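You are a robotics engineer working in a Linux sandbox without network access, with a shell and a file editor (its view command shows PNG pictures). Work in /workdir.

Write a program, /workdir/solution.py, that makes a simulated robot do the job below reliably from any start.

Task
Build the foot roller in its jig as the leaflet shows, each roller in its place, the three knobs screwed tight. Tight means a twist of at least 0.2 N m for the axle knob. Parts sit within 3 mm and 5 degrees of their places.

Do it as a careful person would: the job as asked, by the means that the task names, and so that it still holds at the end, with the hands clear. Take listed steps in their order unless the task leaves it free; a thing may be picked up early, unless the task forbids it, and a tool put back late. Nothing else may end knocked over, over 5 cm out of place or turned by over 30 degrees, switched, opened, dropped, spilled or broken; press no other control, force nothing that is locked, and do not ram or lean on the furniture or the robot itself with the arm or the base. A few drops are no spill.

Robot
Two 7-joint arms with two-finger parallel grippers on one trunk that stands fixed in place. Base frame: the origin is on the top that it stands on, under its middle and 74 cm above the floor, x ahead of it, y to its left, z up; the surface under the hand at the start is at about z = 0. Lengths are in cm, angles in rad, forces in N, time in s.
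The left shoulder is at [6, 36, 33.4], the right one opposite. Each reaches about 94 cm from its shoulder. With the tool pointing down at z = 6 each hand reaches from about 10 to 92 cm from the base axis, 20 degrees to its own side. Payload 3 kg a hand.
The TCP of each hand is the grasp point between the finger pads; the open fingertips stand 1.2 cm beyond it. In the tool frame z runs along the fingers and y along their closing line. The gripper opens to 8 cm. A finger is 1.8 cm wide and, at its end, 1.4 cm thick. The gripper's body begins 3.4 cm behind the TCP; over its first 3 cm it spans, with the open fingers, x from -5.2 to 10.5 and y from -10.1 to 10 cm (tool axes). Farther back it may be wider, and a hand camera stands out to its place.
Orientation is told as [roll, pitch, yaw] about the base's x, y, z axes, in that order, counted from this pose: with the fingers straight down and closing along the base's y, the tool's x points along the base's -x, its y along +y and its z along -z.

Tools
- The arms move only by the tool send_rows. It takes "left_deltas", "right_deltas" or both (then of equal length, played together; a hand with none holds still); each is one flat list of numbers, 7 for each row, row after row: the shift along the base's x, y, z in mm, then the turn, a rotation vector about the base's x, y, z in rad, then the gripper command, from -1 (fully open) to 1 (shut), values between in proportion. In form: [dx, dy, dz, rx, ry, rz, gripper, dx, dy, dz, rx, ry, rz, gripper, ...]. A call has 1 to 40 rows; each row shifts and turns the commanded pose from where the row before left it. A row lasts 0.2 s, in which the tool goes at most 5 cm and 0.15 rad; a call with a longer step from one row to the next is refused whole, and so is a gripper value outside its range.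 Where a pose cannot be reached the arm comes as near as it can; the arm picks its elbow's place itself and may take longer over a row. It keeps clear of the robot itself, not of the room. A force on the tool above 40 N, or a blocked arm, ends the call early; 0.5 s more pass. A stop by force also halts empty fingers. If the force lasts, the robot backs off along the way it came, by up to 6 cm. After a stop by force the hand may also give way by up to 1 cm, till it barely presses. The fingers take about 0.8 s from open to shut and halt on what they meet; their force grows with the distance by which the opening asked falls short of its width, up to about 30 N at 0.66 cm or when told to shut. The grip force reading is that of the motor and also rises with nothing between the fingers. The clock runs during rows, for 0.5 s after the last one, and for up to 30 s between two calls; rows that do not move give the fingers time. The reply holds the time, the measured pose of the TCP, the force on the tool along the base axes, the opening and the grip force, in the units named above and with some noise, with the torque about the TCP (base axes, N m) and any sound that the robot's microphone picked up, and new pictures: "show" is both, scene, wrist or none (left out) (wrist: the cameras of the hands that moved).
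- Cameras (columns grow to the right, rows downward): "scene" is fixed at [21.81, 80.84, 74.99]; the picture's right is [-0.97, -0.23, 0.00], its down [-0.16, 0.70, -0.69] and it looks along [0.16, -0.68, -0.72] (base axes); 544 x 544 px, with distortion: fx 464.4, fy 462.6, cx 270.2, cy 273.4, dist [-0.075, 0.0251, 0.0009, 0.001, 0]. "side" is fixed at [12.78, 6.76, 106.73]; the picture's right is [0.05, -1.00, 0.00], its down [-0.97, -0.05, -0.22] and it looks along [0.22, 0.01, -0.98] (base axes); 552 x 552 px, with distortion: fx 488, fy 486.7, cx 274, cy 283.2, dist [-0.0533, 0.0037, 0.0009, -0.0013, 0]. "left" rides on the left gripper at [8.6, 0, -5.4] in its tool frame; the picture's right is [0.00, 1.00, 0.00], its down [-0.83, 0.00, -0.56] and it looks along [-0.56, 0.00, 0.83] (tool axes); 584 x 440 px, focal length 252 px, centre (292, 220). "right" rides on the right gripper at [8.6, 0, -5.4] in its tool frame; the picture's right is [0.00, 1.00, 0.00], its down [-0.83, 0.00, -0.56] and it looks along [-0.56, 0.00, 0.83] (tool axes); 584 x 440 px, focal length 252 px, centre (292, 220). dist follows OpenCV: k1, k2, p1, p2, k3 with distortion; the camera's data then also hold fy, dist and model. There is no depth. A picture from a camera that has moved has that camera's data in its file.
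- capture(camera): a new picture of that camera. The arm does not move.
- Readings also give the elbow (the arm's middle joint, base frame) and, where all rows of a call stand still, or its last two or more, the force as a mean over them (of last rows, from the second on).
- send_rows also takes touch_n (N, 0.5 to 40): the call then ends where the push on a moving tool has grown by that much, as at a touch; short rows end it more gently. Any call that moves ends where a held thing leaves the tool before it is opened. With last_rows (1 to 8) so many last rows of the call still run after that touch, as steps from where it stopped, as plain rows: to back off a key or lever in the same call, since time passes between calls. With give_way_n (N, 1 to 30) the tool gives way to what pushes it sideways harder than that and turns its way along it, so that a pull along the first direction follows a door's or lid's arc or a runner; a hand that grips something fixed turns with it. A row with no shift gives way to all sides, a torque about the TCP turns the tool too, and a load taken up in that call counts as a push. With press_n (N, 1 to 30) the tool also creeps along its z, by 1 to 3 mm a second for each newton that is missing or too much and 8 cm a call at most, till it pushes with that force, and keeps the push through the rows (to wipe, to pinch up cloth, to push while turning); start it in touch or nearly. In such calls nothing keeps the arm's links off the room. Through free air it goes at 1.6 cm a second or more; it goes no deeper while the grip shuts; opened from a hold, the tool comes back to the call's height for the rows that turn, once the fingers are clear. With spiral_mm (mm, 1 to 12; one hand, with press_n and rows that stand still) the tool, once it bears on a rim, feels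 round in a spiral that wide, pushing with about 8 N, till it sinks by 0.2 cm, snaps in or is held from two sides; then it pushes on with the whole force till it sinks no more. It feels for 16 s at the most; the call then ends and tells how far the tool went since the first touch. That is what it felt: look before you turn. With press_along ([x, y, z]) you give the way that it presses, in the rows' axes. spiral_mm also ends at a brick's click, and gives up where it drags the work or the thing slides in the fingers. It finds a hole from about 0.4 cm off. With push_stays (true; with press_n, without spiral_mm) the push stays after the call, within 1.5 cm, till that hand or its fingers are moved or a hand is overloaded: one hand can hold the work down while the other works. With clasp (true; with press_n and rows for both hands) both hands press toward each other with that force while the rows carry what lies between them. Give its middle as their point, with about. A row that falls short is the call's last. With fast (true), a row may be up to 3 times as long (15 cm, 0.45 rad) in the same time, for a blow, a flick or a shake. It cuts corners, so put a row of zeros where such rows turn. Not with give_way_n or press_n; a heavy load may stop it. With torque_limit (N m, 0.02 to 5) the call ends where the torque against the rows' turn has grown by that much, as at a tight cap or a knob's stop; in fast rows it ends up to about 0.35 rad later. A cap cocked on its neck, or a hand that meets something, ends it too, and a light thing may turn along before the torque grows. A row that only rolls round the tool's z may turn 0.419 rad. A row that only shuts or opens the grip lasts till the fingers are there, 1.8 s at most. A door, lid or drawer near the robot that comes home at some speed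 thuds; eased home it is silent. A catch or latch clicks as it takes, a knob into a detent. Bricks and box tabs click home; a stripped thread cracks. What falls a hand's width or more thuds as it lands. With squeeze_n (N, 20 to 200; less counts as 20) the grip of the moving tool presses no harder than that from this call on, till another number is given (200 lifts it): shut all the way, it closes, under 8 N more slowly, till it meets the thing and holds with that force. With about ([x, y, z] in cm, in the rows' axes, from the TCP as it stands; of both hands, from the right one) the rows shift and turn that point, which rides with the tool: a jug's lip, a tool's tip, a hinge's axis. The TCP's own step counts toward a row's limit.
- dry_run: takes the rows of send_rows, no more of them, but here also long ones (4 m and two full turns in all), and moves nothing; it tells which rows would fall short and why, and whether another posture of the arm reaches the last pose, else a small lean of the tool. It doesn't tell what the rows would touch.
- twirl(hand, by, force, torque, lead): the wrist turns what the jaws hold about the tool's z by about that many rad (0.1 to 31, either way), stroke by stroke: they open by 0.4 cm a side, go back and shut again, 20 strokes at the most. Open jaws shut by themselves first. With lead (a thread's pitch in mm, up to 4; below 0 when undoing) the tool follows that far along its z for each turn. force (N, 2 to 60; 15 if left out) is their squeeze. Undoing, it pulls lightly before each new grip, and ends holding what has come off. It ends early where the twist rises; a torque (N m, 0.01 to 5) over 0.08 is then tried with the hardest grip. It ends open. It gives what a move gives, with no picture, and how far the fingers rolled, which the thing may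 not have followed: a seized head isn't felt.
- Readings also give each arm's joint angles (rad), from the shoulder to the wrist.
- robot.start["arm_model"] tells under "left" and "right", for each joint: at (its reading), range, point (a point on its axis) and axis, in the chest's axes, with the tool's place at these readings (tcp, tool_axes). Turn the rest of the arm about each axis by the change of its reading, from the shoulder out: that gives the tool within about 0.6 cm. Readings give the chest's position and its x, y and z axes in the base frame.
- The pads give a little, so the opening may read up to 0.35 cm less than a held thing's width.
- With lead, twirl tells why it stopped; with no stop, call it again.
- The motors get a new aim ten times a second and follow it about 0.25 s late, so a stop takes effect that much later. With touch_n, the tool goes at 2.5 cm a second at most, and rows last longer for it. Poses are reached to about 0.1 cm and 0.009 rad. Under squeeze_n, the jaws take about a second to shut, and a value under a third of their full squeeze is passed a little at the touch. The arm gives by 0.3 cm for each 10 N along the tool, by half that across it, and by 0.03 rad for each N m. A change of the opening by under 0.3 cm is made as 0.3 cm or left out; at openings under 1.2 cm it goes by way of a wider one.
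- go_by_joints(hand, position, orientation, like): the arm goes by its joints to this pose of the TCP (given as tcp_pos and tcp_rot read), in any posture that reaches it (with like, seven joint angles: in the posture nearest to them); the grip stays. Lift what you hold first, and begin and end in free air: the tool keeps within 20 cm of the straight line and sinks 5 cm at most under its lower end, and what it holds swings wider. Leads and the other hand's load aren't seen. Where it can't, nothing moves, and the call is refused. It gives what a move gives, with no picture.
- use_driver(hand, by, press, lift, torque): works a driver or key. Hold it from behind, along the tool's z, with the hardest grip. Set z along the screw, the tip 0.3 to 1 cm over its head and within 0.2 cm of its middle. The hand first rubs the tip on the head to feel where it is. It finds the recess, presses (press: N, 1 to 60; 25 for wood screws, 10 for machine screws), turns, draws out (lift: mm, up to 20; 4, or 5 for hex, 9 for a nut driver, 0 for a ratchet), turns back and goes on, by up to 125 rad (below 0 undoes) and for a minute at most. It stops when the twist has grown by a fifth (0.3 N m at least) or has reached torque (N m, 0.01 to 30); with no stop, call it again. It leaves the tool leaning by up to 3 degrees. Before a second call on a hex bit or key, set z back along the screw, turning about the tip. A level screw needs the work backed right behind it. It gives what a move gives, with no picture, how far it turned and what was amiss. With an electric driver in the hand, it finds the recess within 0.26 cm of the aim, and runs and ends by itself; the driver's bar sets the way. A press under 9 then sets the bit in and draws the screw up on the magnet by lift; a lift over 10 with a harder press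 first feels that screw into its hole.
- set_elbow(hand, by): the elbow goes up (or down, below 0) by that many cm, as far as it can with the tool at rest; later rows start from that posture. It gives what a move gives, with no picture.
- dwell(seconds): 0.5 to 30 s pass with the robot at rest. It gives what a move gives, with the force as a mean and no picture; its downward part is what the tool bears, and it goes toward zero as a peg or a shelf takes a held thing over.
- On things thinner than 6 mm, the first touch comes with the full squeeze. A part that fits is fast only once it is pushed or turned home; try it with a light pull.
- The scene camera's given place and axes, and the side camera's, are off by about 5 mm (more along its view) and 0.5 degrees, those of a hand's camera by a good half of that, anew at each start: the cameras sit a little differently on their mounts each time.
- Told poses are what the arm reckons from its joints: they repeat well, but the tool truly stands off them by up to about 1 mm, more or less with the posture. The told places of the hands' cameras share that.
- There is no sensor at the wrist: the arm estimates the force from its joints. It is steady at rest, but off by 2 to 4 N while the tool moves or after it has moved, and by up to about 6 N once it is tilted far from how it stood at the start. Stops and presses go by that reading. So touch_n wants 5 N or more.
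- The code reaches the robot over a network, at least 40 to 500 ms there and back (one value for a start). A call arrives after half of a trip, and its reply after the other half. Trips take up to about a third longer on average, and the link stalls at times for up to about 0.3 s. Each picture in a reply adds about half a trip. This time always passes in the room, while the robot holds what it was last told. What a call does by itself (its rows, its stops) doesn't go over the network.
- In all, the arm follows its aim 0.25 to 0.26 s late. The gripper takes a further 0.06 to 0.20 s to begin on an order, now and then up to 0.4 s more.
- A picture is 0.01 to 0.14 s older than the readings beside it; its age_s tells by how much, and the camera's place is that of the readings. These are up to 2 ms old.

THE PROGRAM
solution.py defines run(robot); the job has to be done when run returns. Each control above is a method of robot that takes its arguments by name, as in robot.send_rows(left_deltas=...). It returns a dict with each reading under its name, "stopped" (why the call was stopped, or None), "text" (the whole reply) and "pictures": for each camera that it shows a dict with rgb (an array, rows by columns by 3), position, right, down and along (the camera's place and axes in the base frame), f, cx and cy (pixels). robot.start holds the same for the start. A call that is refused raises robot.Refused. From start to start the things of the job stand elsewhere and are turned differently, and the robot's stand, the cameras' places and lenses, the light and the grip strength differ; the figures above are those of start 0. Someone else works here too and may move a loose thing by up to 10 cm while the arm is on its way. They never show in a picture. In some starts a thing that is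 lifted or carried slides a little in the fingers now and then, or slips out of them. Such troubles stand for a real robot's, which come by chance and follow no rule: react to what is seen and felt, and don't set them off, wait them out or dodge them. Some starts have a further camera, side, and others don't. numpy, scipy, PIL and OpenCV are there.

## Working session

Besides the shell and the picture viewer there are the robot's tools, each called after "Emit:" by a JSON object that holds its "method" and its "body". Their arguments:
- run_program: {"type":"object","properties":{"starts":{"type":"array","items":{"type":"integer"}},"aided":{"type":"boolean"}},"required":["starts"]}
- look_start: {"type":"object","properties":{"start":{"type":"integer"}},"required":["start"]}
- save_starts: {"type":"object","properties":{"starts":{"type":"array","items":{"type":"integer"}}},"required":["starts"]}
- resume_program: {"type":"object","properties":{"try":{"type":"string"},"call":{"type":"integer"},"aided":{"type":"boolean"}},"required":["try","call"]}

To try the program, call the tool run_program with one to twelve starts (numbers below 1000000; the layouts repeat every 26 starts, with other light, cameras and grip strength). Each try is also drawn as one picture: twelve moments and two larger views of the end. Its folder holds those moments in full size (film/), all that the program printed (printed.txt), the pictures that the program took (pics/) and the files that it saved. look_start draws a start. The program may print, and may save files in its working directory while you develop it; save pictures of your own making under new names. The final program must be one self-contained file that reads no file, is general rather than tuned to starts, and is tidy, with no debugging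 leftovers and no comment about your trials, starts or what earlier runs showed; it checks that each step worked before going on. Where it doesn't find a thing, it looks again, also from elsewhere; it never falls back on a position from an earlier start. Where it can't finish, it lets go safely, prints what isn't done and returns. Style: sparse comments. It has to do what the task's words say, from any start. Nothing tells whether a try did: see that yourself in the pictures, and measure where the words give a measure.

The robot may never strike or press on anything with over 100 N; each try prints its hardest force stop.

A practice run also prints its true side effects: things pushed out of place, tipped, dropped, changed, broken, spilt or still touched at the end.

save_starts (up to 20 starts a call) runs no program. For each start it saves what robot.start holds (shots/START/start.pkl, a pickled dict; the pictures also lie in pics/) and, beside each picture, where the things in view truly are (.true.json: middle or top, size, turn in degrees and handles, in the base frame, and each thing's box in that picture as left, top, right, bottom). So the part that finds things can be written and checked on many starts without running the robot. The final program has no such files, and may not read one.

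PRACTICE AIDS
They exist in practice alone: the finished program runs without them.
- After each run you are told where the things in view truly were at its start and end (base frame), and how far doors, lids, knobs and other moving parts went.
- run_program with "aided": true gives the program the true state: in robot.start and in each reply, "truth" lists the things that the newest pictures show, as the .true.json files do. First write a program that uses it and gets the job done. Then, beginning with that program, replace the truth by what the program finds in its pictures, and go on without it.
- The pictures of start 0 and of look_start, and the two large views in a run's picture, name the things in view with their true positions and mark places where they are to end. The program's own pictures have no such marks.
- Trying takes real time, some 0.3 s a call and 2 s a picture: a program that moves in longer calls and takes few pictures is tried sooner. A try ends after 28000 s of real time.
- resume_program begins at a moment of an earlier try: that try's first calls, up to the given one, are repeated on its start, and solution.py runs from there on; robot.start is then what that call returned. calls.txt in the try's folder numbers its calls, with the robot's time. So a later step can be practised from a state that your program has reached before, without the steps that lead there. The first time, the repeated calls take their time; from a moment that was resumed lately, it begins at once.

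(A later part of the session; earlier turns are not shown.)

```bash
cd /workdir && ls && wc -l src/*.py && cat src/a_head.py src/b_arm.py src/c_room.py
```

```text
__pycache__
base.py
dat.py
exp1.py
exp2.py
kin0.py
lay.py
mont.py
pics
runs
shots
sol.py
solution.py
src
start0
t1.py
t2.py
t3.py
t4.py
t5.py
t6.py
t7.py
v
vis0.py
x0.npy
   63 src/a_head.py
  104 src/b_arm.py
   82 src/c_room.py
  121 src/d_plan.py
   87 src/e_view.py
  199 src/f_find.py
   59 src/f_scene.py
  114 src/g_hand.py
  829 total
"""Builds the foot roller: axle board into the jig, nine rollers, side board, three knobs."""
from collections import namedtuple

import cv2
import numpy as np
from scipy.optimize import least_squares
from scipy.sparse import csr_matrix
from scipy.sparse.csgraph import dijkstra
from scipy.spatial.distance import cdist
from scipy.spatial.transform import Rotation

HANDS = ("left", "right")
UP = np.array([0.0, 0.0, 1.0])
DOWN_POSE = np.diag([-1.0, 1.0, -1.0])

# The leaflet's order: three layers of rollers, each told from one end of the row to the other.
LAYERS = (("fluted", "studded", "fluted"), ("studded", "ridged", "studded"), ("fluted", "studded", "fluted"))
ROLLERS = ("fluted", "studded", "ridged")
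BOARDS = ("axle board", "side board")
ROUND = (*ROLLERS, "knob")

# Sizes in cm.
JIG = (22.4, 9.6, 0.8)
BOARD = (17.6, 5.2, 1.6)
LEAFLET = (42.0, 19.3, 26.5)
PITCH = 5.73
AXLE_TOP, AXLE_SHOULDER = 15.05, 12.6
ROLLER_R, ROLLER_H, BORE_R = 2.2, 3.6, 0.55
KNOB_R, KNOB_H = 1.35, 1.7


class Trouble(Exception):
    """A step did not work out."""


def heading(angle):
    return np.array([np.cos(angle), np.sin(angle), 0.0])


def wrap(angle, period=2 * np.pi):
    return (angle + period / 2) % period - period / 2


def turn(vector):
    return Rotation.from_rotvec(vector).as_matrix()


def tool_axes(yaw, tilt=0.0):
    """Fingers down; a tilt above 0 swings them toward the camera's side."""
    return turn(UP * yaw) @ DOWN_POSE @ turn([0.0, tilt, 0.0])


def yaw_of(axes):
    return np.arctan2(-axes[..., 0, 1], axes[..., 1, 1])


def chain(a, b, radius, spacing=None):
    """Balls (x, y, z, radius) along a line."""
    a, b = np.asarray(a, float), np.asarray(b, float)
    count = int(np.ceil(np.linalg.norm(b - a) / (spacing or radius))) + 1
    return np.c_[np.linspace(a, b, count), np.full(count, radius)]


HAND_BALLS = np.vstack([
    chain([0, -7, -7.2], [0, 7, -7.2], 3.3, 3.5),
    chain([0, -8.4, -5.3], [0, 8.4, -5.3], 1.9, 2.4),
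    chain([-3.8, -4, -4.9], [-3.8, 4, -4.9], 1.7, 2.0),
    chain([-3.8, -4, -7.3], [-3.8, 4, -7.3], 1.8, 2.7),
    chain([3.5, 0, -9], [6.5, 0, -7.2], 1.1, 2.0),
    [[8.7, -0.6, -5.8, 2.3], [8.7, 0.6, -5.8, 2.3]],
])
MAST_BALLS = np.vstack([chain([0, 0, 11], [-14.5, 0, 83], 2.4, 2.8), [[-13, 0, 90, 5.0], [-9, 0, 95, 8.0]]])
MAST_FOOT = [(-1.9, 0, 0, 8.7, 2.2, 0.5, 11.1), (0, 0, 0, 0, 0, 5.0, 6.5)]


def finger_balls(gap):
    return np.array([[x, side * (gap / 2 + out), z, radius] for side in (-1, 1) for x, out, z, radius in
                     ((-0.3, 0.7, 0.45, 0.75), (0.3, 0.7, 0.45, 0.75), (0, 1.0, -1.0, 1.05), (0, 1.6, -2.5, 1.25))])


class Arm:
    """Kinematics of one arm and a hull of balls round it, for many postures at a time."""

    def __init__(self, start, hand):
        model, chest = start["arm_model"][hand], np.array(start["chest position"])
        self.hand = hand
        self.at = np.array(model["at"])
        self.low, self.high = np.array(model["range"]).T
        self.point = np.array(model["point"]) + chest
        self.axis = np.array(model["axis"]) / np.linalg.norm(model["axis"], axis=1)[:, None]
        self.tcp = np.array(model["tcp"]) + chest
        self.axes = Rotation.from_matrix(np.transpose(model["tool_axes"])).as_matrix()
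        self.sense = self.axis[0, 2]
        self.shoulder = self.point[0]

        p, a, foot = self.point, self.axis, self.shoulder * [1, 1, 0]
        fore = a[4] * np.sign(a[4] @ (p[4] - p[3]))
        tool = self.axes[:, 2]
        links = (
            (0, chain(foot + UP * 4, foot + UP * 9, 7.5)), (0, chain(foot + [-5, 0, 4], foot + [-9, 0, 3], 8.5)),
            (0, chain(foot + UP * 15, foot + UP * 25, 6.2)),
            (1, chain(p[0] - 6.5 * a[1], p[0] + 6.5 * a[1], 6.3)),
            (2, chain(p[0] + 0.25 * (p[2] - p[0]), p[0] + 0.85 * (p[2] - p[0]), 6.3)),
            (3, chain(p[3] - 5.8 * a[3], p[3] + 5.8 * a[3], 6.0)),
            (4, chain(p[4] - 32 * fore, p[4] - 20 * fore, 6.1)),
            (5, chain(p[4] - 17 * fore + 5 * a[5], p[4] - 6 * fore + 8 * a[5], 4.0)),
            (5, chain(p[4] - 0.5 * a[5], p[4] + 8 * a[5], 5.0)),
            (6, chain(p[6] - 14 * tool, p[6] - 2 * tool, 4.9, 4.0)),
        )
        self.link = np.concatenate([[k] * len(balls) for k, balls in links])
        self.hull = np.vstack([balls for _, balls in links])

    def frames(self, q):
        rot, shift = np.tile(np.eye(3), (len(q), 1, 1)), np.zeros((len(q), 3))
        rots, shifts = [rot], [shift]
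        for j in range(7):
            cross, angle = np.cross(np.eye(3), self.axis[j]), (q[:, j] - self.at[j])[:, None, None]
            step = np.eye(3) + np.sin(angle) * cross + (1 - np.cos(angle)) * (cross @ cross)
            shift = shift + np.einsum("nij,nj->ni", rot, self.point[j] - step @ self.point[j])
            rot = rot @ step
            rots.append(rot)
            shifts.append(shift)
        return np.stack(rots, 1), np.stack(shifts, 1)

    def forward(self, q):
        rots, shifts = self.frames(np.atleast_2d(q))
        return rots[:, 7] @ self.tcp + shifts[:, 7], rots[:, 7] @ self.axes

    def inverse(self, places, axes, swivel=0.0, seed=None):
        """Postures for tool poses with the third joint held, and which of them reach their pose."""
        places = np.atleast_2d(places)
        axes = np.broadcast_to(axes, (len(places), 3, 3))
        if seed is None:
            bearing = np.arctan2(places[:, 1] - self.shoulder[1], places[:, 0] - self.shoulder[0])
            middle = (self.low[6] + self.high[6]) / 2
            q = np.tile([0.0, 0.0, 0.0, 2.3, 0.0, 0.85, 0.0], (len(places), 1))
            q[:, 2] = swivel
            q[:, 0] = self.sense * bearing - swivel
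            q[:, 6] = wrap(self.sense * (bearing - yaw_of(axes)) - middle) + middle
        else:
            q = np.array(np.broadcast_to(seed, (len(places), 7)))
        for _ in range(20):
            rots, shifts = self.frames(q)
            tip = rots[:, 7] @ self.tcp + shifts[:, 7]
            twist = Rotation.from_matrix(axes @ (rots[:, 7] @ self.axes).transpose(0, 2, 1)).as_rotvec()
            error = np.c_[(places - tip) / 30, twist]
            if np.abs(error).max() < 1e-4:
                break
            axis = np.einsum("njab,jb->nja", rots[:, :7], self.axis)
            lever = tip[:, None] - np.einsum("njab,jb->nja", rots[:, :7], self.point) - shifts[:, :7]
            jac = np.concatenate([np.cross(axis, lever) / 30, axis], 2)
            jac[:, 2] = 0
            step = (jac @ np.linalg.solve(jac.transpose(0, 2, 1) @ jac + 1e-3 * np.eye(6), error[..., None]))[..., 0]
            step /= np.maximum(1, np.abs(step).max(1, keepdims=True) / 0.5)
            q = np.clip(q + step, self.low + 0.04, self.high - 0.04)
        return q, np.linalg.norm(error, axis=1) < 3e-3

    def balls(self, q, tool_balls):
        """Centres for each posture, radii and link numbers; the tool's balls are told in its own frame."""
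        rots, shifts = self.frames(np.atleast_2d(q))
        link = np.r_[self.link, np.full(len(tool_balls), 7)]
        rest = np.vstack([self.hull[:, :3], self.tcp + tool_balls[:, :3] @ self.axes.T])
        centres = np.concatenate([rest[link == k] @ rots[:, k].transpose(0, 2, 1) + shifts[:, k, None]
                                  for k in range(8)], 1)
        return centres, np.r_[self.hull[:, 3], tool_balls[:, 3]], link


# Half length, half width, rounding and height of each outline.
OUTLINES = {"jig": (JIG[0] / 2, JIG[1] / 2, 0, 1.7), "knob": (0, 0, KNOB_R, KNOB_H),
            **{kind: (BOARD[0] / 2, BOARD[1] / 2, 0, BOARD[2]) for kind in BOARDS},
            **{kind: (0, 0, ROLLER_R, ROLLER_H) for kind in ROLLERS}}


class Thing:
    """A part or the jig. Its place is the middle of its foot; its own x runs along its length."""

    def __init__(self, kind, place, yaw=0.0):
        self.kind, self.place, self.yaw = kind, np.array(place, float), yaw
        self.built = False
        self.blur = 0.0

    @property
    def axes(self):
        return turn(UP * self.yaw)

    def world(self, points):
        return self.place + np.asarray(points) @ self.axes.T

    def covers(self, point, margin=0.0):
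        length, width, rounding, _ = OUTLINES[self.kind]
        along, across, _ = np.abs((point - self.place) @ self.axes)
        return outside(along - length, across - width) < rounding + margin

    def prisms(self):
        (x, y, z), (*outline, height) = self.place, OUTLINES[self.kind]
        axles = [(x, y, self.yaw, PITCH, 0, 0.5, z + AXLE_TOP)] if self.kind == "axle board" else []
        return [(x, y, self.yaw, *outline, z + height)] + axles

    def balls(self):
        """A hull in its own frame."""
        if self.kind in ROLLERS:
            return np.array([[0, 0, 1.2, 2.3], [0, 0, 2.4, 2.3]])
        if self.kind == "knob":
            return np.array([[0, 0, 0.85, 1.5]])
        hull = [chain([-7.7, y, 0.8], [7.7, y, 0.8], 1.4, 2.0) for y in (-1.4, 1.4)]
        if self.kind == "axle board":
            hull += [chain([x, 0, 3], [x, 0, AXLE_TOP - 0.7], 0.8, 2.0) for x in (-PITCH, PITCH)]
        return np.vstack(hull)


class Room:
    """What the arms have to keep clear of, beside the robot itself."""

    def __init__(self):
        self.things = []
        self.leaflet = None
        self.walls = np.zeros((0, 3))

    def distance(self, points, without=()):
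        """From points to the nearest thing. Until the leaflet is found, it may stand anywhere."""
        if self.leaflet is None:
            return points[:, 2] - LEAFLET[2] - 1.5
        width, depth, height = LEAFLET
        x, y, z = ((points - self.leaflet.place) @ self.leaflet.axes).T
        face = np.maximum((z * depth - y * height) / np.hypot(depth, height), np.maximum(y - depth, z - height))
        nearest = outside(np.abs(x) - width / 2, face)
        prisms = [row for thing in self.things if thing not in without for row in thing.prisms()]
        for x, y, yaw, length, width, rounding, top in prisms + MAST_FOOT:
            near = np.flatnonzero(points[:, 2] < top + 12)
            along, across, _ = np.abs((points[near] - [x, y, 0]) @ turn(UP * yaw)).T
            gap = outside(outside(along - length, across - width) - rounding, points[near, 2] - top)
            nearest[near] = np.minimum(nearest[near], gap)
        return nearest

    def wall_distance(self, points):
        return np.min(self.walls[:, 2] - points[..., :2] @ self.walls[:, :2].T, axis=-1, initial=99.0)


def outside(a, b):
    """Distance from a corner's solid, given the distances from its two faces."""
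    return np.hypot(np.maximum(a, 0), np.maximum(b, 0)) + np.minimum(np.maximum(a, b), 0)


def ball_gaps(centres, radii, others):
    """For each posture, the least gap between its balls and balls that stand still."""
    gaps = cdist(centres.reshape(-1, 3), others[:, :3]) - others[:, 3]
    return (gaps.min(1).reshape(centres.shape[:2]) - radii).min(1)
```

```bash
cd /workdir && cat src/d_plan.py src/e_view.py
```

```text
JOINT_WEIGHT = np.array([1.0, 1.0, 0.9, 0.8, 0.4, 0.4, 0.25])
SWIVELS = (0.0, -0.5, 0.5, -1.0, 1.0)
BACK_OFF = np.array([0, 2, 4, 6.5, 9, 12, 15, 18, 21, 25, 29.0])
HOVER_Z = 19.5

# A straight way in along the fingers: its end, where it begins, and the postures on it.
Approach = namedtuple("Approach", "place axes hover postures cost")


class Planner:
    """Finds postures and paths for one arm that keep clear of the room and of the robot."""

    def __init__(self, arm, room):
        self.arm, self.room = arm, room
        self.other = self.other_foot = None
        bearing, radius, height, swivel = (grid.ravel() for grid in np.meshgrid(
            np.arange(-2.1, 2.11, 0.3), (33, 44, 56, 68), (25, 37, 48), (0, -0.8, 0.8)))
        places = arm.shoulder * [1, 1, 0] + np.c_[radius * np.cos(bearing), radius * np.sin(bearing), height]
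        q, reached = arm.inverse(places, np.array([tool_axes(yaw) for yaw in bearing]), swivel)
        rolls = np.linspace(arm.low[6] + 0.4, arm.high[6] - 0.4, 6)
        self.nodes = np.vstack([np.c_[q[reached, :6], np.full(reached.sum(), roll)] for roll in rolls])

    def slack(self, q, tool_balls, close=False, without=(), alone=False):
        """For each posture, the room that is left beyond the margins; they are narrow in close work."""
        centres, radii, link = self.arm.balls(q, tool_balls)
        tool, moving, outer = link == 7, link >= 3, link >= 5
        tips = np.r_[np.zeros(len(self.arm.link), bool), tool_balls[:, 2] > -3] if close else np.zeros_like(tool)
        margin = np.where(tips, 0.2, np.where(tool, 0.5, 1.0)) if close else np.full(len(link), 2.0)
        things = self.room.distance(centres[:, moving].reshape(-1, 3), without).reshape(len(centres), -1)
        limbs, girth = centres[:, link >= 2], radii[link >= 2]
        own = np.linalg.norm(centres[:, outer, None] - centres[:, None, (link == 1) | (link == 2)], axis=3)
        return np.min([
            (things - (radii + margin)[moving]).min(1),
            (centres[..., 2] - radii - margin)[:, moving & ~tips].min(1) - (0 if close else 3.0),
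            (self.room.wall_distance(limbs) - girth).min(1) - 1.5,
            ball_gaps(limbs, girth, MAST_BALLS) - (1.0 if close else 2.0),
            ball_gaps(limbs, girth, self.other_foot if alone else self.other) - (1.5 if close else 2.5),
            ball_gaps(centres[:, outer], radii[outer], self.arm.hull[self.arm.link == 0]) - 1.0,
            (own.min(2) - radii[outer]).min(1) - 6.3 - 3.0,
        ], axis=0)

    def approach(self, places, axes, tool_balls, near, without=(), costs=0.0):
        """The best of the given tool poses that can be come at in a straight line, or None."""
        places, costs = np.broadcast_to(places, (len(axes), 3)), np.broadcast_to(costs, len(axes))
        hulls = places[:, None] + tool_balls[:, :3] @ axes.transpose(0, 2, 1)
        gaps = self.room.distance(hulls.reshape(-1, 3), without).reshape(len(axes), -1) - tool_balls[:, 3]
        fits = np.flatnonzero(gaps.min(1) > 0.2)
        best = None
        for swivel in SWIVELS:
            if best is not None and best.cost < costs.min() + 2 * abs(swivel) + 1:
                break
            ways = {k: [] for k in fits}
            alive, q, least = fits, None, np.full(len(axes), 1.5)
            for back in BACK_OFF:
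                if not len(alive):
                    break
                at = places[alive] - back * axes[alive, :, 2]
                q, good = self.arm.inverse(at, axes[alive], swivel, q)
                least[alive] = np.minimum(least[alive], self.slack(q, tool_balls, True, without, alone=True))
                good &= least[alive] > 0
                free = good & (back >= 6) & (self.slack(q, tool_balls, without=without, alone=True) > 0)
                for k, posture, hover, is_free in zip(alive, q, at, free):
                    ways[k].append(posture)
                    cost = (costs[k] + 2 * abs(swivel) + 2 * (1.5 - least[k]) + 0.2 * max(0, HOVER_Z - hover[2])
                            + 0.15 * np.abs(posture - near).max())
                    if is_free and (best is None or cost < best.cost):
                        best = Approach(places[k], axes[k], hover, np.array(ways[k]), cost)
                good &= ~(free & (at[:, 2] >= HOVER_Z))
                alive, q = alive[good], q[good]
        return best

    def free_nodes(self, tool_balls, roll=None, alone=False):
        """The map's postures that are in free air; with a roll, only those whose last joint is near it."""
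        nodes = self.nodes if roll is None else self.nodes[np.abs(self.nodes[:, 6] - roll) < 1.0]
        return nodes[self.slack(nodes, tool_balls, alone=alone) > 0.3]

    def sweep(self, a, b):
        return np.linspace(a, b, 2 + int(np.abs((b - a) * JOINT_WEIGHT).sum() / 0.04))

    def path(self, start, goal, tool_balls, alone=False, barred=()):
        """Postures from start to goal with clear straight joint moves between them, or None."""
        ends = np.minimum(self.slack(np.array([start, goal]), tool_balls, alone=alone), 0) - 0.3

        def clear(a, b):
            floor = min([-0.3] + [least for least, end in zip(ends, (start, goal))
                                  if np.array_equal(a, end) or np.array_equal(b, end)])
            if any(np.allclose(a, x, atol=0.05) and np.allclose(b, y, atol=0.05) for x, y in barred):
                return False
            return self.slack(self.sweep(a, b), tool_balls, alone=alone).min() >= floor

        if clear(start, goal):
            return [start, goal]
        nodes = np.vstack([start, goal, self.free_nodes(tool_balls, alone=alone)])
        lengths = cdist(nodes * JOINT_WEIGHT, nodes * JOINT_WEIGHT)
        edges = np.zeros_like(lengths)
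        for k, row in enumerate(lengths):
            nearest = np.argsort(row)[1:80 if k < 2 else 25]
            edges[k, nearest] = edges[nearest, k] = row[nearest] + 0.2
        checked = set()
        for _ in range(200):
            before = dijkstra(csr_matrix(edges), indices=1, return_predecessors=True)[1]
            if before[0] < 0:
                return None
            route = [0]
            while route[-1] != 1:
                route.append(before[route[-1]])
            for a, b in zip(route, route[1:]):
                if (a, b) not in checked and not clear(nodes[a], nodes[b]):
                    edges[a, b] = edges[b, a] = 0
                    break
                checked.add((a, b))
            else:
                short = [0]
                while short[-1] < len(route) - 1:
                    here = short[-1]
                    short.append(next(k for k in range(len(route) - 1, here, -1)
                                      if k == here + 1 or clear(nodes[route[here]], nodes[route[k]])))
                return [nodes[route[k]] for k in short]
        return None


CAMERA_PLACE = np.array([8.6, 0.0, -5.4])
CAMERA_AXES = np.array([[0.0, 1.0, 0.0], [-0.828, 0.0, -0.561], [-0.561, 0.0, 0.828]]).T


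class View:
    """A picture with its camera. Colours are log ratios, counted from those of the blue table."""

    def __init__(self, picture, mount=np.zeros(6)):
        self.told_place = np.array(picture["position"], float)
        self.told_axes = Rotation.from_matrix(np.transpose([picture[k] for k in ("right", "down", "along")])).as_matrix()
        self.focal = np.array([picture["f"], picture.get("fy", picture["f"])])
        self.centre = np.array([picture["cx"], picture["cy"]]) - 0.5
        self.lens = np.array(picture.get("dist", np.zeros(5)))
        self.remount(mount)

        self.rgb = np.asarray(picture["rgb"], np.float32)
        self.size = np.array(self.rgb.shape[1::-1])
        red, green, blue = np.log(cv2.GaussianBlur(self.rgb, (0, 0), 0.8) + 10).transpose(2, 0, 1)
        tones = np.dstack([blue - red, green - (red + blue) / 2, (red + green + blue) / 3])
        lit = tones[..., 2] > np.percentile(tones[..., 2], 75) - 1.0
        table = lit & (np.abs(tones[..., 0] - np.percentile(tones[lit, 0], 97)) < 0.12) & (tones[..., 1] < 0.2)
        self.tones = tones - np.median(tones[table], axis=0)
        blue, green, light = self.tones.transpose(2, 0, 1)
        grey = (blue > -0.5) & (blue < -0.13) & (np.abs(green) < 0.12)
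        wood = (blue < -0.49) & (green > -0.035) & (green < 0.18)
        self.colours = {name: mask.astype(np.float32) for name, mask in {
            "table": (blue > -0.13) & (np.abs(green) < 0.14) & (light > -0.85),
            "jig": grey & (light > -0.2), "knob": grey & (light < -0.2), "studded": green > 0.18,
            "ridged": (blue < -0.49) & (green <= -0.035), "fluted": wood, "wood": wood}.items()}
        self.coolness = np.ascontiguousarray(self.rgb[..., 2] - self.rgb[..., 0])
        self.open = np.ones_like(self.coolness)

    def remount(self, mount):
        """Corrects the told camera pose by a shift and a turn in the camera's own axes."""
        self.place = self.told_place + self.told_axes @ mount[:3]
        self.axes = self.told_axes @ turn(mount[3:])

    def project(self, points):
        local = (np.asarray(points, float) - self.place) @ self.axes
        flat = local[..., :2] / np.maximum(local[..., 2:], 1e-3)
        if self.lens.any():
            flat = np.clip(flat, -1.2, 1.2)
            x, y, square = flat[..., 0], flat[..., 1], (flat ** 2).sum(-1)
            k1, k2, p1, p2, k3 = self.lens
            gain = 1 + square * (k1 + square * (k2 + square * k3))
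            flat = np.stack([x * gain + 2 * p1 * x * y + p2 * (square + 2 * x * x),
                             y * gain + 2 * p2 * x * y + p1 * (square + 2 * y * y)], -1)
        return np.clip(self.centre + self.focal * flat, -1e4, 1e4)

    def inside(self, pixels, border=2):
        return ((pixels >= border) & (pixels < self.size - 1 - border)).all(-1)

    def steepness(self, points):
        rays = self.place - points
        return rays[..., 2] / np.linalg.norm(rays, axis=-1)

    def pixel_size(self, point):
        return np.linalg.norm(self.place - point) / self.focal[0]

    def cover(self, balls, solids=()):
        """Marks what the robot and other tall things hide."""
        hidden = np.zeros(self.rgb.shape[:2], np.uint8)
        depths = (balls[:, :3] - self.place) @ self.axes[:, 2]
        for pixel, depth, radius in zip(self.project(balls[:, :3]), depths, balls[:, 3]):
            if depth > radius + 1 and np.abs(pixel).max() < 1500:
                cv2.circle(hidden, tuple(int(v) for v in pixel), int(self.focal[0] * (radius + 0.5) / depth), 1, -1)
        for points in solids:
            ahead = points[(points - self.place) @ self.axes[:, 2] > 2]
            if len(ahead) > 2:
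                cv2.fillConvexPoly(hidden, cv2.convexHull(self.project(ahead).astype(np.int32)), 1)
        self.open = 1.0 - hidden.astype(np.float32)

    def shows(self, points, border=2):
        pixels = self.project(points)
        return self.inside(pixels, border) & (sample(self.open, pixels) > 0.5)

    def share(self, colour, points):
        """How much of the given points has that colour."""
        return sample(self.colours[colour], self.project(points)).mean()


def sample(image, pixels, method=cv2.INTER_LINEAR):
    grid = np.ascontiguousarray(pixels.reshape(len(pixels) if pixels.ndim > 1 else 1, -1, 2), np.float32)
    values = cv2.remap(image, grid, None, method, borderMode=cv2.BORDER_REPLICATE)
    return values.reshape(pixels.shape[:-1] + image.shape[2:])
```

```bash
cd /workdir && cat src/f_find.py src/f_scene.py
```

```text
CELL = 0.4
GROUND = np.stack(np.meshgrid(np.arange(-16, 100, CELL), np.arange(-104, 104, CELL), 0.0, indexing="ij"), -1)[:, :, 0]


def box(length, width, height):
    return np.array([[x * length / 2, y * width / 2, z] for z in (0, height) for x in (-1, 1) for y in (-1, 1)])


def rings(*profile, count=24):
    angles = np.arange(count) * 2 * np.pi / count
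    return np.vstack([np.c_[r * np.cos(angles), r * np.sin(angles), np.full(count, z)] for r, z in profile])


SOLIDS = {"jig": box(*JIG), "knob": rings((1.3, 0), (1.3, 1.2), (0.9, 1.6)),
          "leaflet": np.array([[x * LEAFLET[0] / 2, y, z] for x in (-1, 1) for y, z in
                               ((0, 0), (LEAFLET[1] / 2, LEAFLET[2] / 2), LEAFLET[1:], (LEAFLET[1] - 3, 0))]),
          **{kind: box(*BOARD) for kind in BOARDS},
          **{kind: rings((1.7, 0), (2.1, 0.6), (2.1, 3.0), (1.7, 3.6)) for kind in ROLLERS}}


def find_edges(view, points, reach, colour=None):
    """Follows the outline of a convex solid and seeks its edge in the picture, up to reach cm aside.

    Gives, for each spot on the outline: its weights on the points, the outward normal, the edge's pixel,
    and whether an edge was found. Without a colour, the edge is that between the table and anything else.
    """
    corners = view.project(points)
    order = cv2.convexHull(corners.astype(np.float32), returnPoints=False)[:, 0]
    sides = corners[np.roll(order, -1)] - corners[order]
    lengths = np.linalg.norm(sides, axis=1) + 1e-9
    run = np.linspace(0, lengths.sum(), int(np.clip(lengths.sum() / 3, 24, 240)), endpoint=False)
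    side = np.searchsorted(np.cumsum(lengths), run, "right")
    part = ((run - (np.cumsum(lengths) - lengths)[side]) / lengths[side])[:, None]
    weights = np.eye(len(points))[order[side]] * (1 - part) + np.eye(len(points))[np.roll(order, -1)[side]] * part
    spots, along = view.project(weights @ points), sides[side] / lengths[side, None]
    normals = along[:, ::-1] * [1, -1]

    span = np.ceil(max(reach / view.pixel_size(points.mean(0)), 2.0)) + 1
    steps = np.arange(-span, span + 0.01, 0.25)
    lines = spots[:, None] + normals[:, None] * steps[:, None]
    profile = sum(sample(view.coolness, lines + k * along[:, None], cv2.INTER_CUBIC) for k in (-1, 0, 1)) / 3
    own = view.colours[colour] if colour else 1 - view.colours["table"]
    inner, outer = (sample(own, lines[:, 4:-4] + k * normals[:, None]) for k in (-2.5, 3.5))
    slope = profile[:, 8:] - profile[:, :-8]
    rated = np.where((inner > 0.5) & (outer < 0.5), slope, 0)
    peak, rows = rated[:, 1:-1].argmax(1) + 1, np.arange(len(spots))
    before, top, after = (slope[rows, peak + k] for k in (-1, 0, 1))
    offsets = steps[peak + 4] + 0.125 * np.clip((before - after) / np.minimum(before - 2 * top + after, -1e-6), -1, 1)
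    edges = spots + normals * offsets[:, None]
    found = (rated[rows, peak] > 3) & (top >= before) & (top >= after)
    return weights, normals, edges, found & view.inside(edges, 4) & (sample(view.open, edges) > 0.5)


def fit_outline(views, model, guess, reaches, colour=None, doubt=None):
    """Adjusts the values that model turns into a solid until its outline lies on the pictures' edges.

    Gives the values and the share of the outline that bears them out. Doubt is how far each may stray.
    """
    values, support = np.array(guess, float), 0.0
    pull = 0.0 if doubt is None else 1 / np.asarray(doubt)
    for reach in reaches:
        points = model(values)
        seen = [(view, *find_edges(view, points, reach, colour)) for view in views]
        if sum(found.sum() for *_, found in seen) < 10:
            return values, 0.0
        pixel = np.mean([view.pixel_size(points.mean(0)) for view in views])

        def misses(trial):
            solid = model(trial)
            return np.concatenate([((view.project(weights[found] @ solid) - edges[found]) * normals[found]).sum(1)
                                   for view, weights, normals, edges, found in seen] + [pull * (trial - guess)])

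        fit = least_squares(misses, values, loss="soft_l1" if reach == reaches[0] else "cauchy",
                            f_scale=max(0.4, 0.25 * reach / pixel), x_scale="jac", max_nfev=12, ftol=1e-3)
        values = fit.x
        support = (np.abs(fit.fun[:-len(values)]) < max(1.3, 0.25 / pixel)).sum() / sum(len(s[1]) for s in seen)
    return values, support


def fit_thing(views, thing, reaches=(1.0, 0.5), colour=None):
    """A copy of the thing, moved on its level to where the pictures show it, and the support for that."""
    def placed(values):
        return Thing(thing.kind, [*values[:2], thing.place[2]], values[2] if len(values) > 2 else 0.0)

    guess = [*thing.place[:2]] + ([] if thing.kind in ROUND else [thing.yaw])
    values, support = fit_outline(views, lambda v: placed(v).world(SOLIDS[thing.kind]), guess, reaches, colour)
    return placed(values), support


def patch(step, yaw, length, width, centre=(0, 0), rounding=0.0, size=14):
    """A mask of a turned rectangle with round corners; its rows run along x, its columns along y."""
    ticks = np.arange(-round(size / step), round(size / step) + 1) * step
    points = np.stack(np.meshgrid(ticks, ticks, indexing="ij"), -1) @ turn(UP * yaw)[:2, :2] - centre
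    return outside(np.abs(points[..., 0]) - length / 2, np.abs(points[..., 1]) - width / 2) <= rounding


def average(image, mask):
    return cv2.filter2D(image, -1, mask.astype(np.float32) / mask.sum(), borderType=cv2.BORDER_CONSTANT)


def peaks(scores, least, apart):
    """Cells of the local bests, the best first."""
    scores, cells = scores.copy(), []
    while scores.max() > least and len(cells) < 8:
        row, column = np.unravel_index(scores.argmax(), scores.shape)
        cells.append((row, column))
        cv2.circle(scores, (int(column), int(row)), int(apart), -1.0, -1)
    return cells


def ends_there(view, thing):
    """Whether both ends of a board or of the jig are in sight, and where they should be."""
    colour, half = "jig" if thing.kind == "jig" else "wood", OUTLINES[thing.kind][0]
    for end in (-1, 1):
        within, beyond = (thing.world([[end * (half + out), y, 0.8] for y in (-1.8, -0.9, 0, 0.9, 1.8)]) for out in (-1, 1.8))
        if view.shows(beyond).mean() < 0.5 or view.share(colour, within) < 0.35 or view.share(colour, beyond) > 0.65:
            return False
    return True


def axle_contrast(view, board):
    """How far thin rods stand out from their background where a board's axles would be."""
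    rods = board.world([[x, 0, z] for x in (-PITCH, 0, PITCH) for z in np.arange(3.5, 12.6)])
    rods = rods[view.shows(rods, 8)]
    if len(rods) < 6:
        return None
    aside = np.cross(view.place - rods, UP)
    aside /= np.linalg.norm(aside, axis=1, keepdims=True)
    tones = sample(view.tones, view.project(rods[:, None] + aside[:, None] * np.c_[[-1.0, 1.0, -0.25, 0, 0.25]]))
    contrast = np.linalg.norm(tones[:, 2:, None] - tones[:, None, :2], axis=3).min(2).max(1)
    return np.median(contrast)


def find_things(view, with_jig=False):
    """The parts that a picture shows standing on the table."""
    step, ground = CELL, GROUND + 1.2 * UP
    valid = view.shows(ground) & (view.steepness(ground) > 0.5)
    if valid.sum() < 500:
        return []
    column, row, columns, rows = cv2.boundingRect(valid.astype(np.uint8))
    ground, valid = (grid[row:row + rows, column:column + columns] for grid in (ground, valid))
    pixels = view.project(ground)
    maps = {name: sample(mask, pixels) * valid for name, mask in view.colours.items()}

    guesses, yaws = [], np.arange(30) * np.pi / 30
    for kind, colour, (length, width, _) in [("side board", "wood", BOARD)] + [("jig", "jig", JIG)] * with_jig:
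        scores = []
        for yaw in yaws:
            inner = patch(step, yaw, length, width)
            band = patch(step, yaw, length + 3, width + 3) & ~inner
            scores.append(average(maps[colour] - maps["table"], inner) + average(maps["table"] - maps[colour], band) / 2)
        scores = np.array(scores)
        guesses += [Thing(kind, ground[cell] * [1, 1, 0], yaws[scores[(..., *cell)].argmax()])
                    for cell in peaks(scores.max(0), 0.72, 4.5 / step)]
    for kind in ROUND:
        radius = OUTLINES[kind][2]
        inner = patch(step, 0, 0, 0, rounding=radius, size=4.4)
        band = patch(step, 0, 0, 0, rounding=radius + 1.6, size=4.4) & ~inner
        spill = average(maps[kind], band)
        scores = (average(maps[kind], inner) + (average(maps["table"], band) - spill) / 2) * (spill < 0.36)
        guesses += [Thing(kind, ground[cell] * [1, 1, 0]) for cell in peaks(scores, 0.72, 1.7 * radius / step)]

    things = []
    for guess in guesses:
        if any(thing.covers(guess.place, 1.0) for thing in things):
            continue
        thing, support = fit_thing([view], guess)
        if support < 0.5 or np.linalg.norm(thing.place - guess.place) > 2.5:
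            continue
        if thing.kind not in ROUND and not ends_there(view, thing):
            continue
        if thing.kind in BOARDS:
            contrast = axle_contrast(view, thing)
            if contrast is None:
                continue
            thing.kind = "axle board" if contrast > 0.155 else "side board"
        thing.blur = view.pixel_size(thing.place) / view.steepness(thing.place)
        things.append(thing)
    return things


def find_leaflet(views, table):
    """The leaning sheet: its lower edge has table in front and at both ends, and none behind."""
    seen, width, best = table[::2, ::2].astype(np.float32), LEAFLET[0], (0.0, None)
    for yaw in np.radians(np.arange(-170, -9, 2.5)):
        behind, front, left, right = (average(seen, patch(2 * CELL, yaw, *size, centre, size=26)) for size, centre in (
            ((width - 4, 6), (0, 4)), ((width, 2), (0, -1.5)),
            ((3, 4), (-width / 2 - 2, 0.5)), ((3, 4), (width / 2 + 2, 0.5))))
        scores = (2 * front + left + right) / 4 - 2 * behind
        cell = np.unravel_index(scores.argmax(), scores.shape)
        if scores[cell] > best[0]:
            best = scores[cell], Thing("leaflet", GROUND[::2, ::2][cell], yaw)
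    if best[0] < 0.7:
        return None
    leaflet, support = fit_thing(views, best[1], (3.0, 1.5, 0.8))
    leaflet.dbg=(best[0],support,leaflet.place-best[1].place)
    return leaflet


WALL_NORMALS = np.array([heading(angle)[:2] for angle in np.radians(np.arange(-100, 100.1, 2.5))])


class Scene(Room):
    """The room as the pictures so far show it. A wall may stand wherever the table has not been seen to go on."""

    def __init__(self):
        super().__init__()
        self.table = np.zeros(GROUND.shape[:2], bool)
        self.walls = np.c_[WALL_NORMALS, np.zeros(len(WALL_NORMALS))]
        self.jig = None

    def widen(self, balls):
        self.walls[:, 2] = np.maximum(self.walls[:, 2], (balls[:, :2] @ WALL_NORMALS.T + balls[:, 3:]).max(0))

    def loose(self, *kinds):
        return [thing for thing in self.things if thing.kind in kinds and not thing.built]

    def screens(self):
        """Solids that hide what lies behind them."""
        prisms = MAST_FOOT + [row for thing in self.things if thing.built for row in thing.prisms()]
        solids = [Thing("", [x, y, 0], yaw).world(box(2 * (length + rounding), 2 * (width + rounding), top))
                  for x, y, yaw, length, width, rounding, top in prisms]
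        return solids + ([self.leaflet.world(SOLIDS["leaflet"])] if self.leaflet else [])

    def chart(self, view):
        clean = cv2.morphologyEx(view.colours["table"].astype(np.uint8), cv2.MORPH_OPEN, np.ones((3, 3), np.uint8))
        _, labels, stats, _ = cv2.connectedComponentsWithStats(clean)
        large = (clean > 0) & (stats[labels, cv2.CC_STAT_AREA] > 1500)
        seen = view.shows(GROUND) & (view.steepness(GROUND) > 0.42)
        seen &= sample(large.astype(np.float32), view.project(GROUND)) > 0.9
        self.table |= seen
        points = GROUND[cv2.erode(seen.astype(np.uint8), np.ones((3, 3), np.uint8)) > 0][::5]
        if len(points):
            doubt = 0.018 * np.linalg.norm(points - view.place, axis=1) / view.steepness(points)
            self.widen(np.c_[points, 2.8 - doubt])

    def update(self, view):
        """Takes in what a picture shows; gives the things that it found."""
        self.chart(view)
        for thing in self.loose(*BOARDS, *ROUND):
            core = thing.world(0.5 * SOLIDS[thing.kind] + UP * OUTLINES[thing.kind][3] / 4)
            if view.shows(core).all() and view.steepness(thing.place) > 0.5 and view.share("table", core) > 0.7:
                self.things.remove(thing)
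        found = []
        for thing in find_things(view, self.jig is None):
            if thing.kind == "jig":
                thing.built, self.jig = True, thing
            elif any(other.covers(thing.place, 0.5) for other in self.things
                     if other.built or (other.kind in BOARDS and thing.kind in ROUND)):
                continue
            olds = [old for old in self.loose(*BOARDS, *ROUND)
                    if old.covers(thing.place, 1.0) or thing.covers(old.place, 1.0) or old.kind == thing.kind in BOARDS]
            same = [old for old in olds if np.linalg.norm(old.place - thing.place) < 1.5 and old.blur < 0.7 * thing.blur]
            found.append(same[0] if same else thing)
            self.things = [old for old in self.things if old not in olds] + found[-1:]
        return found
```

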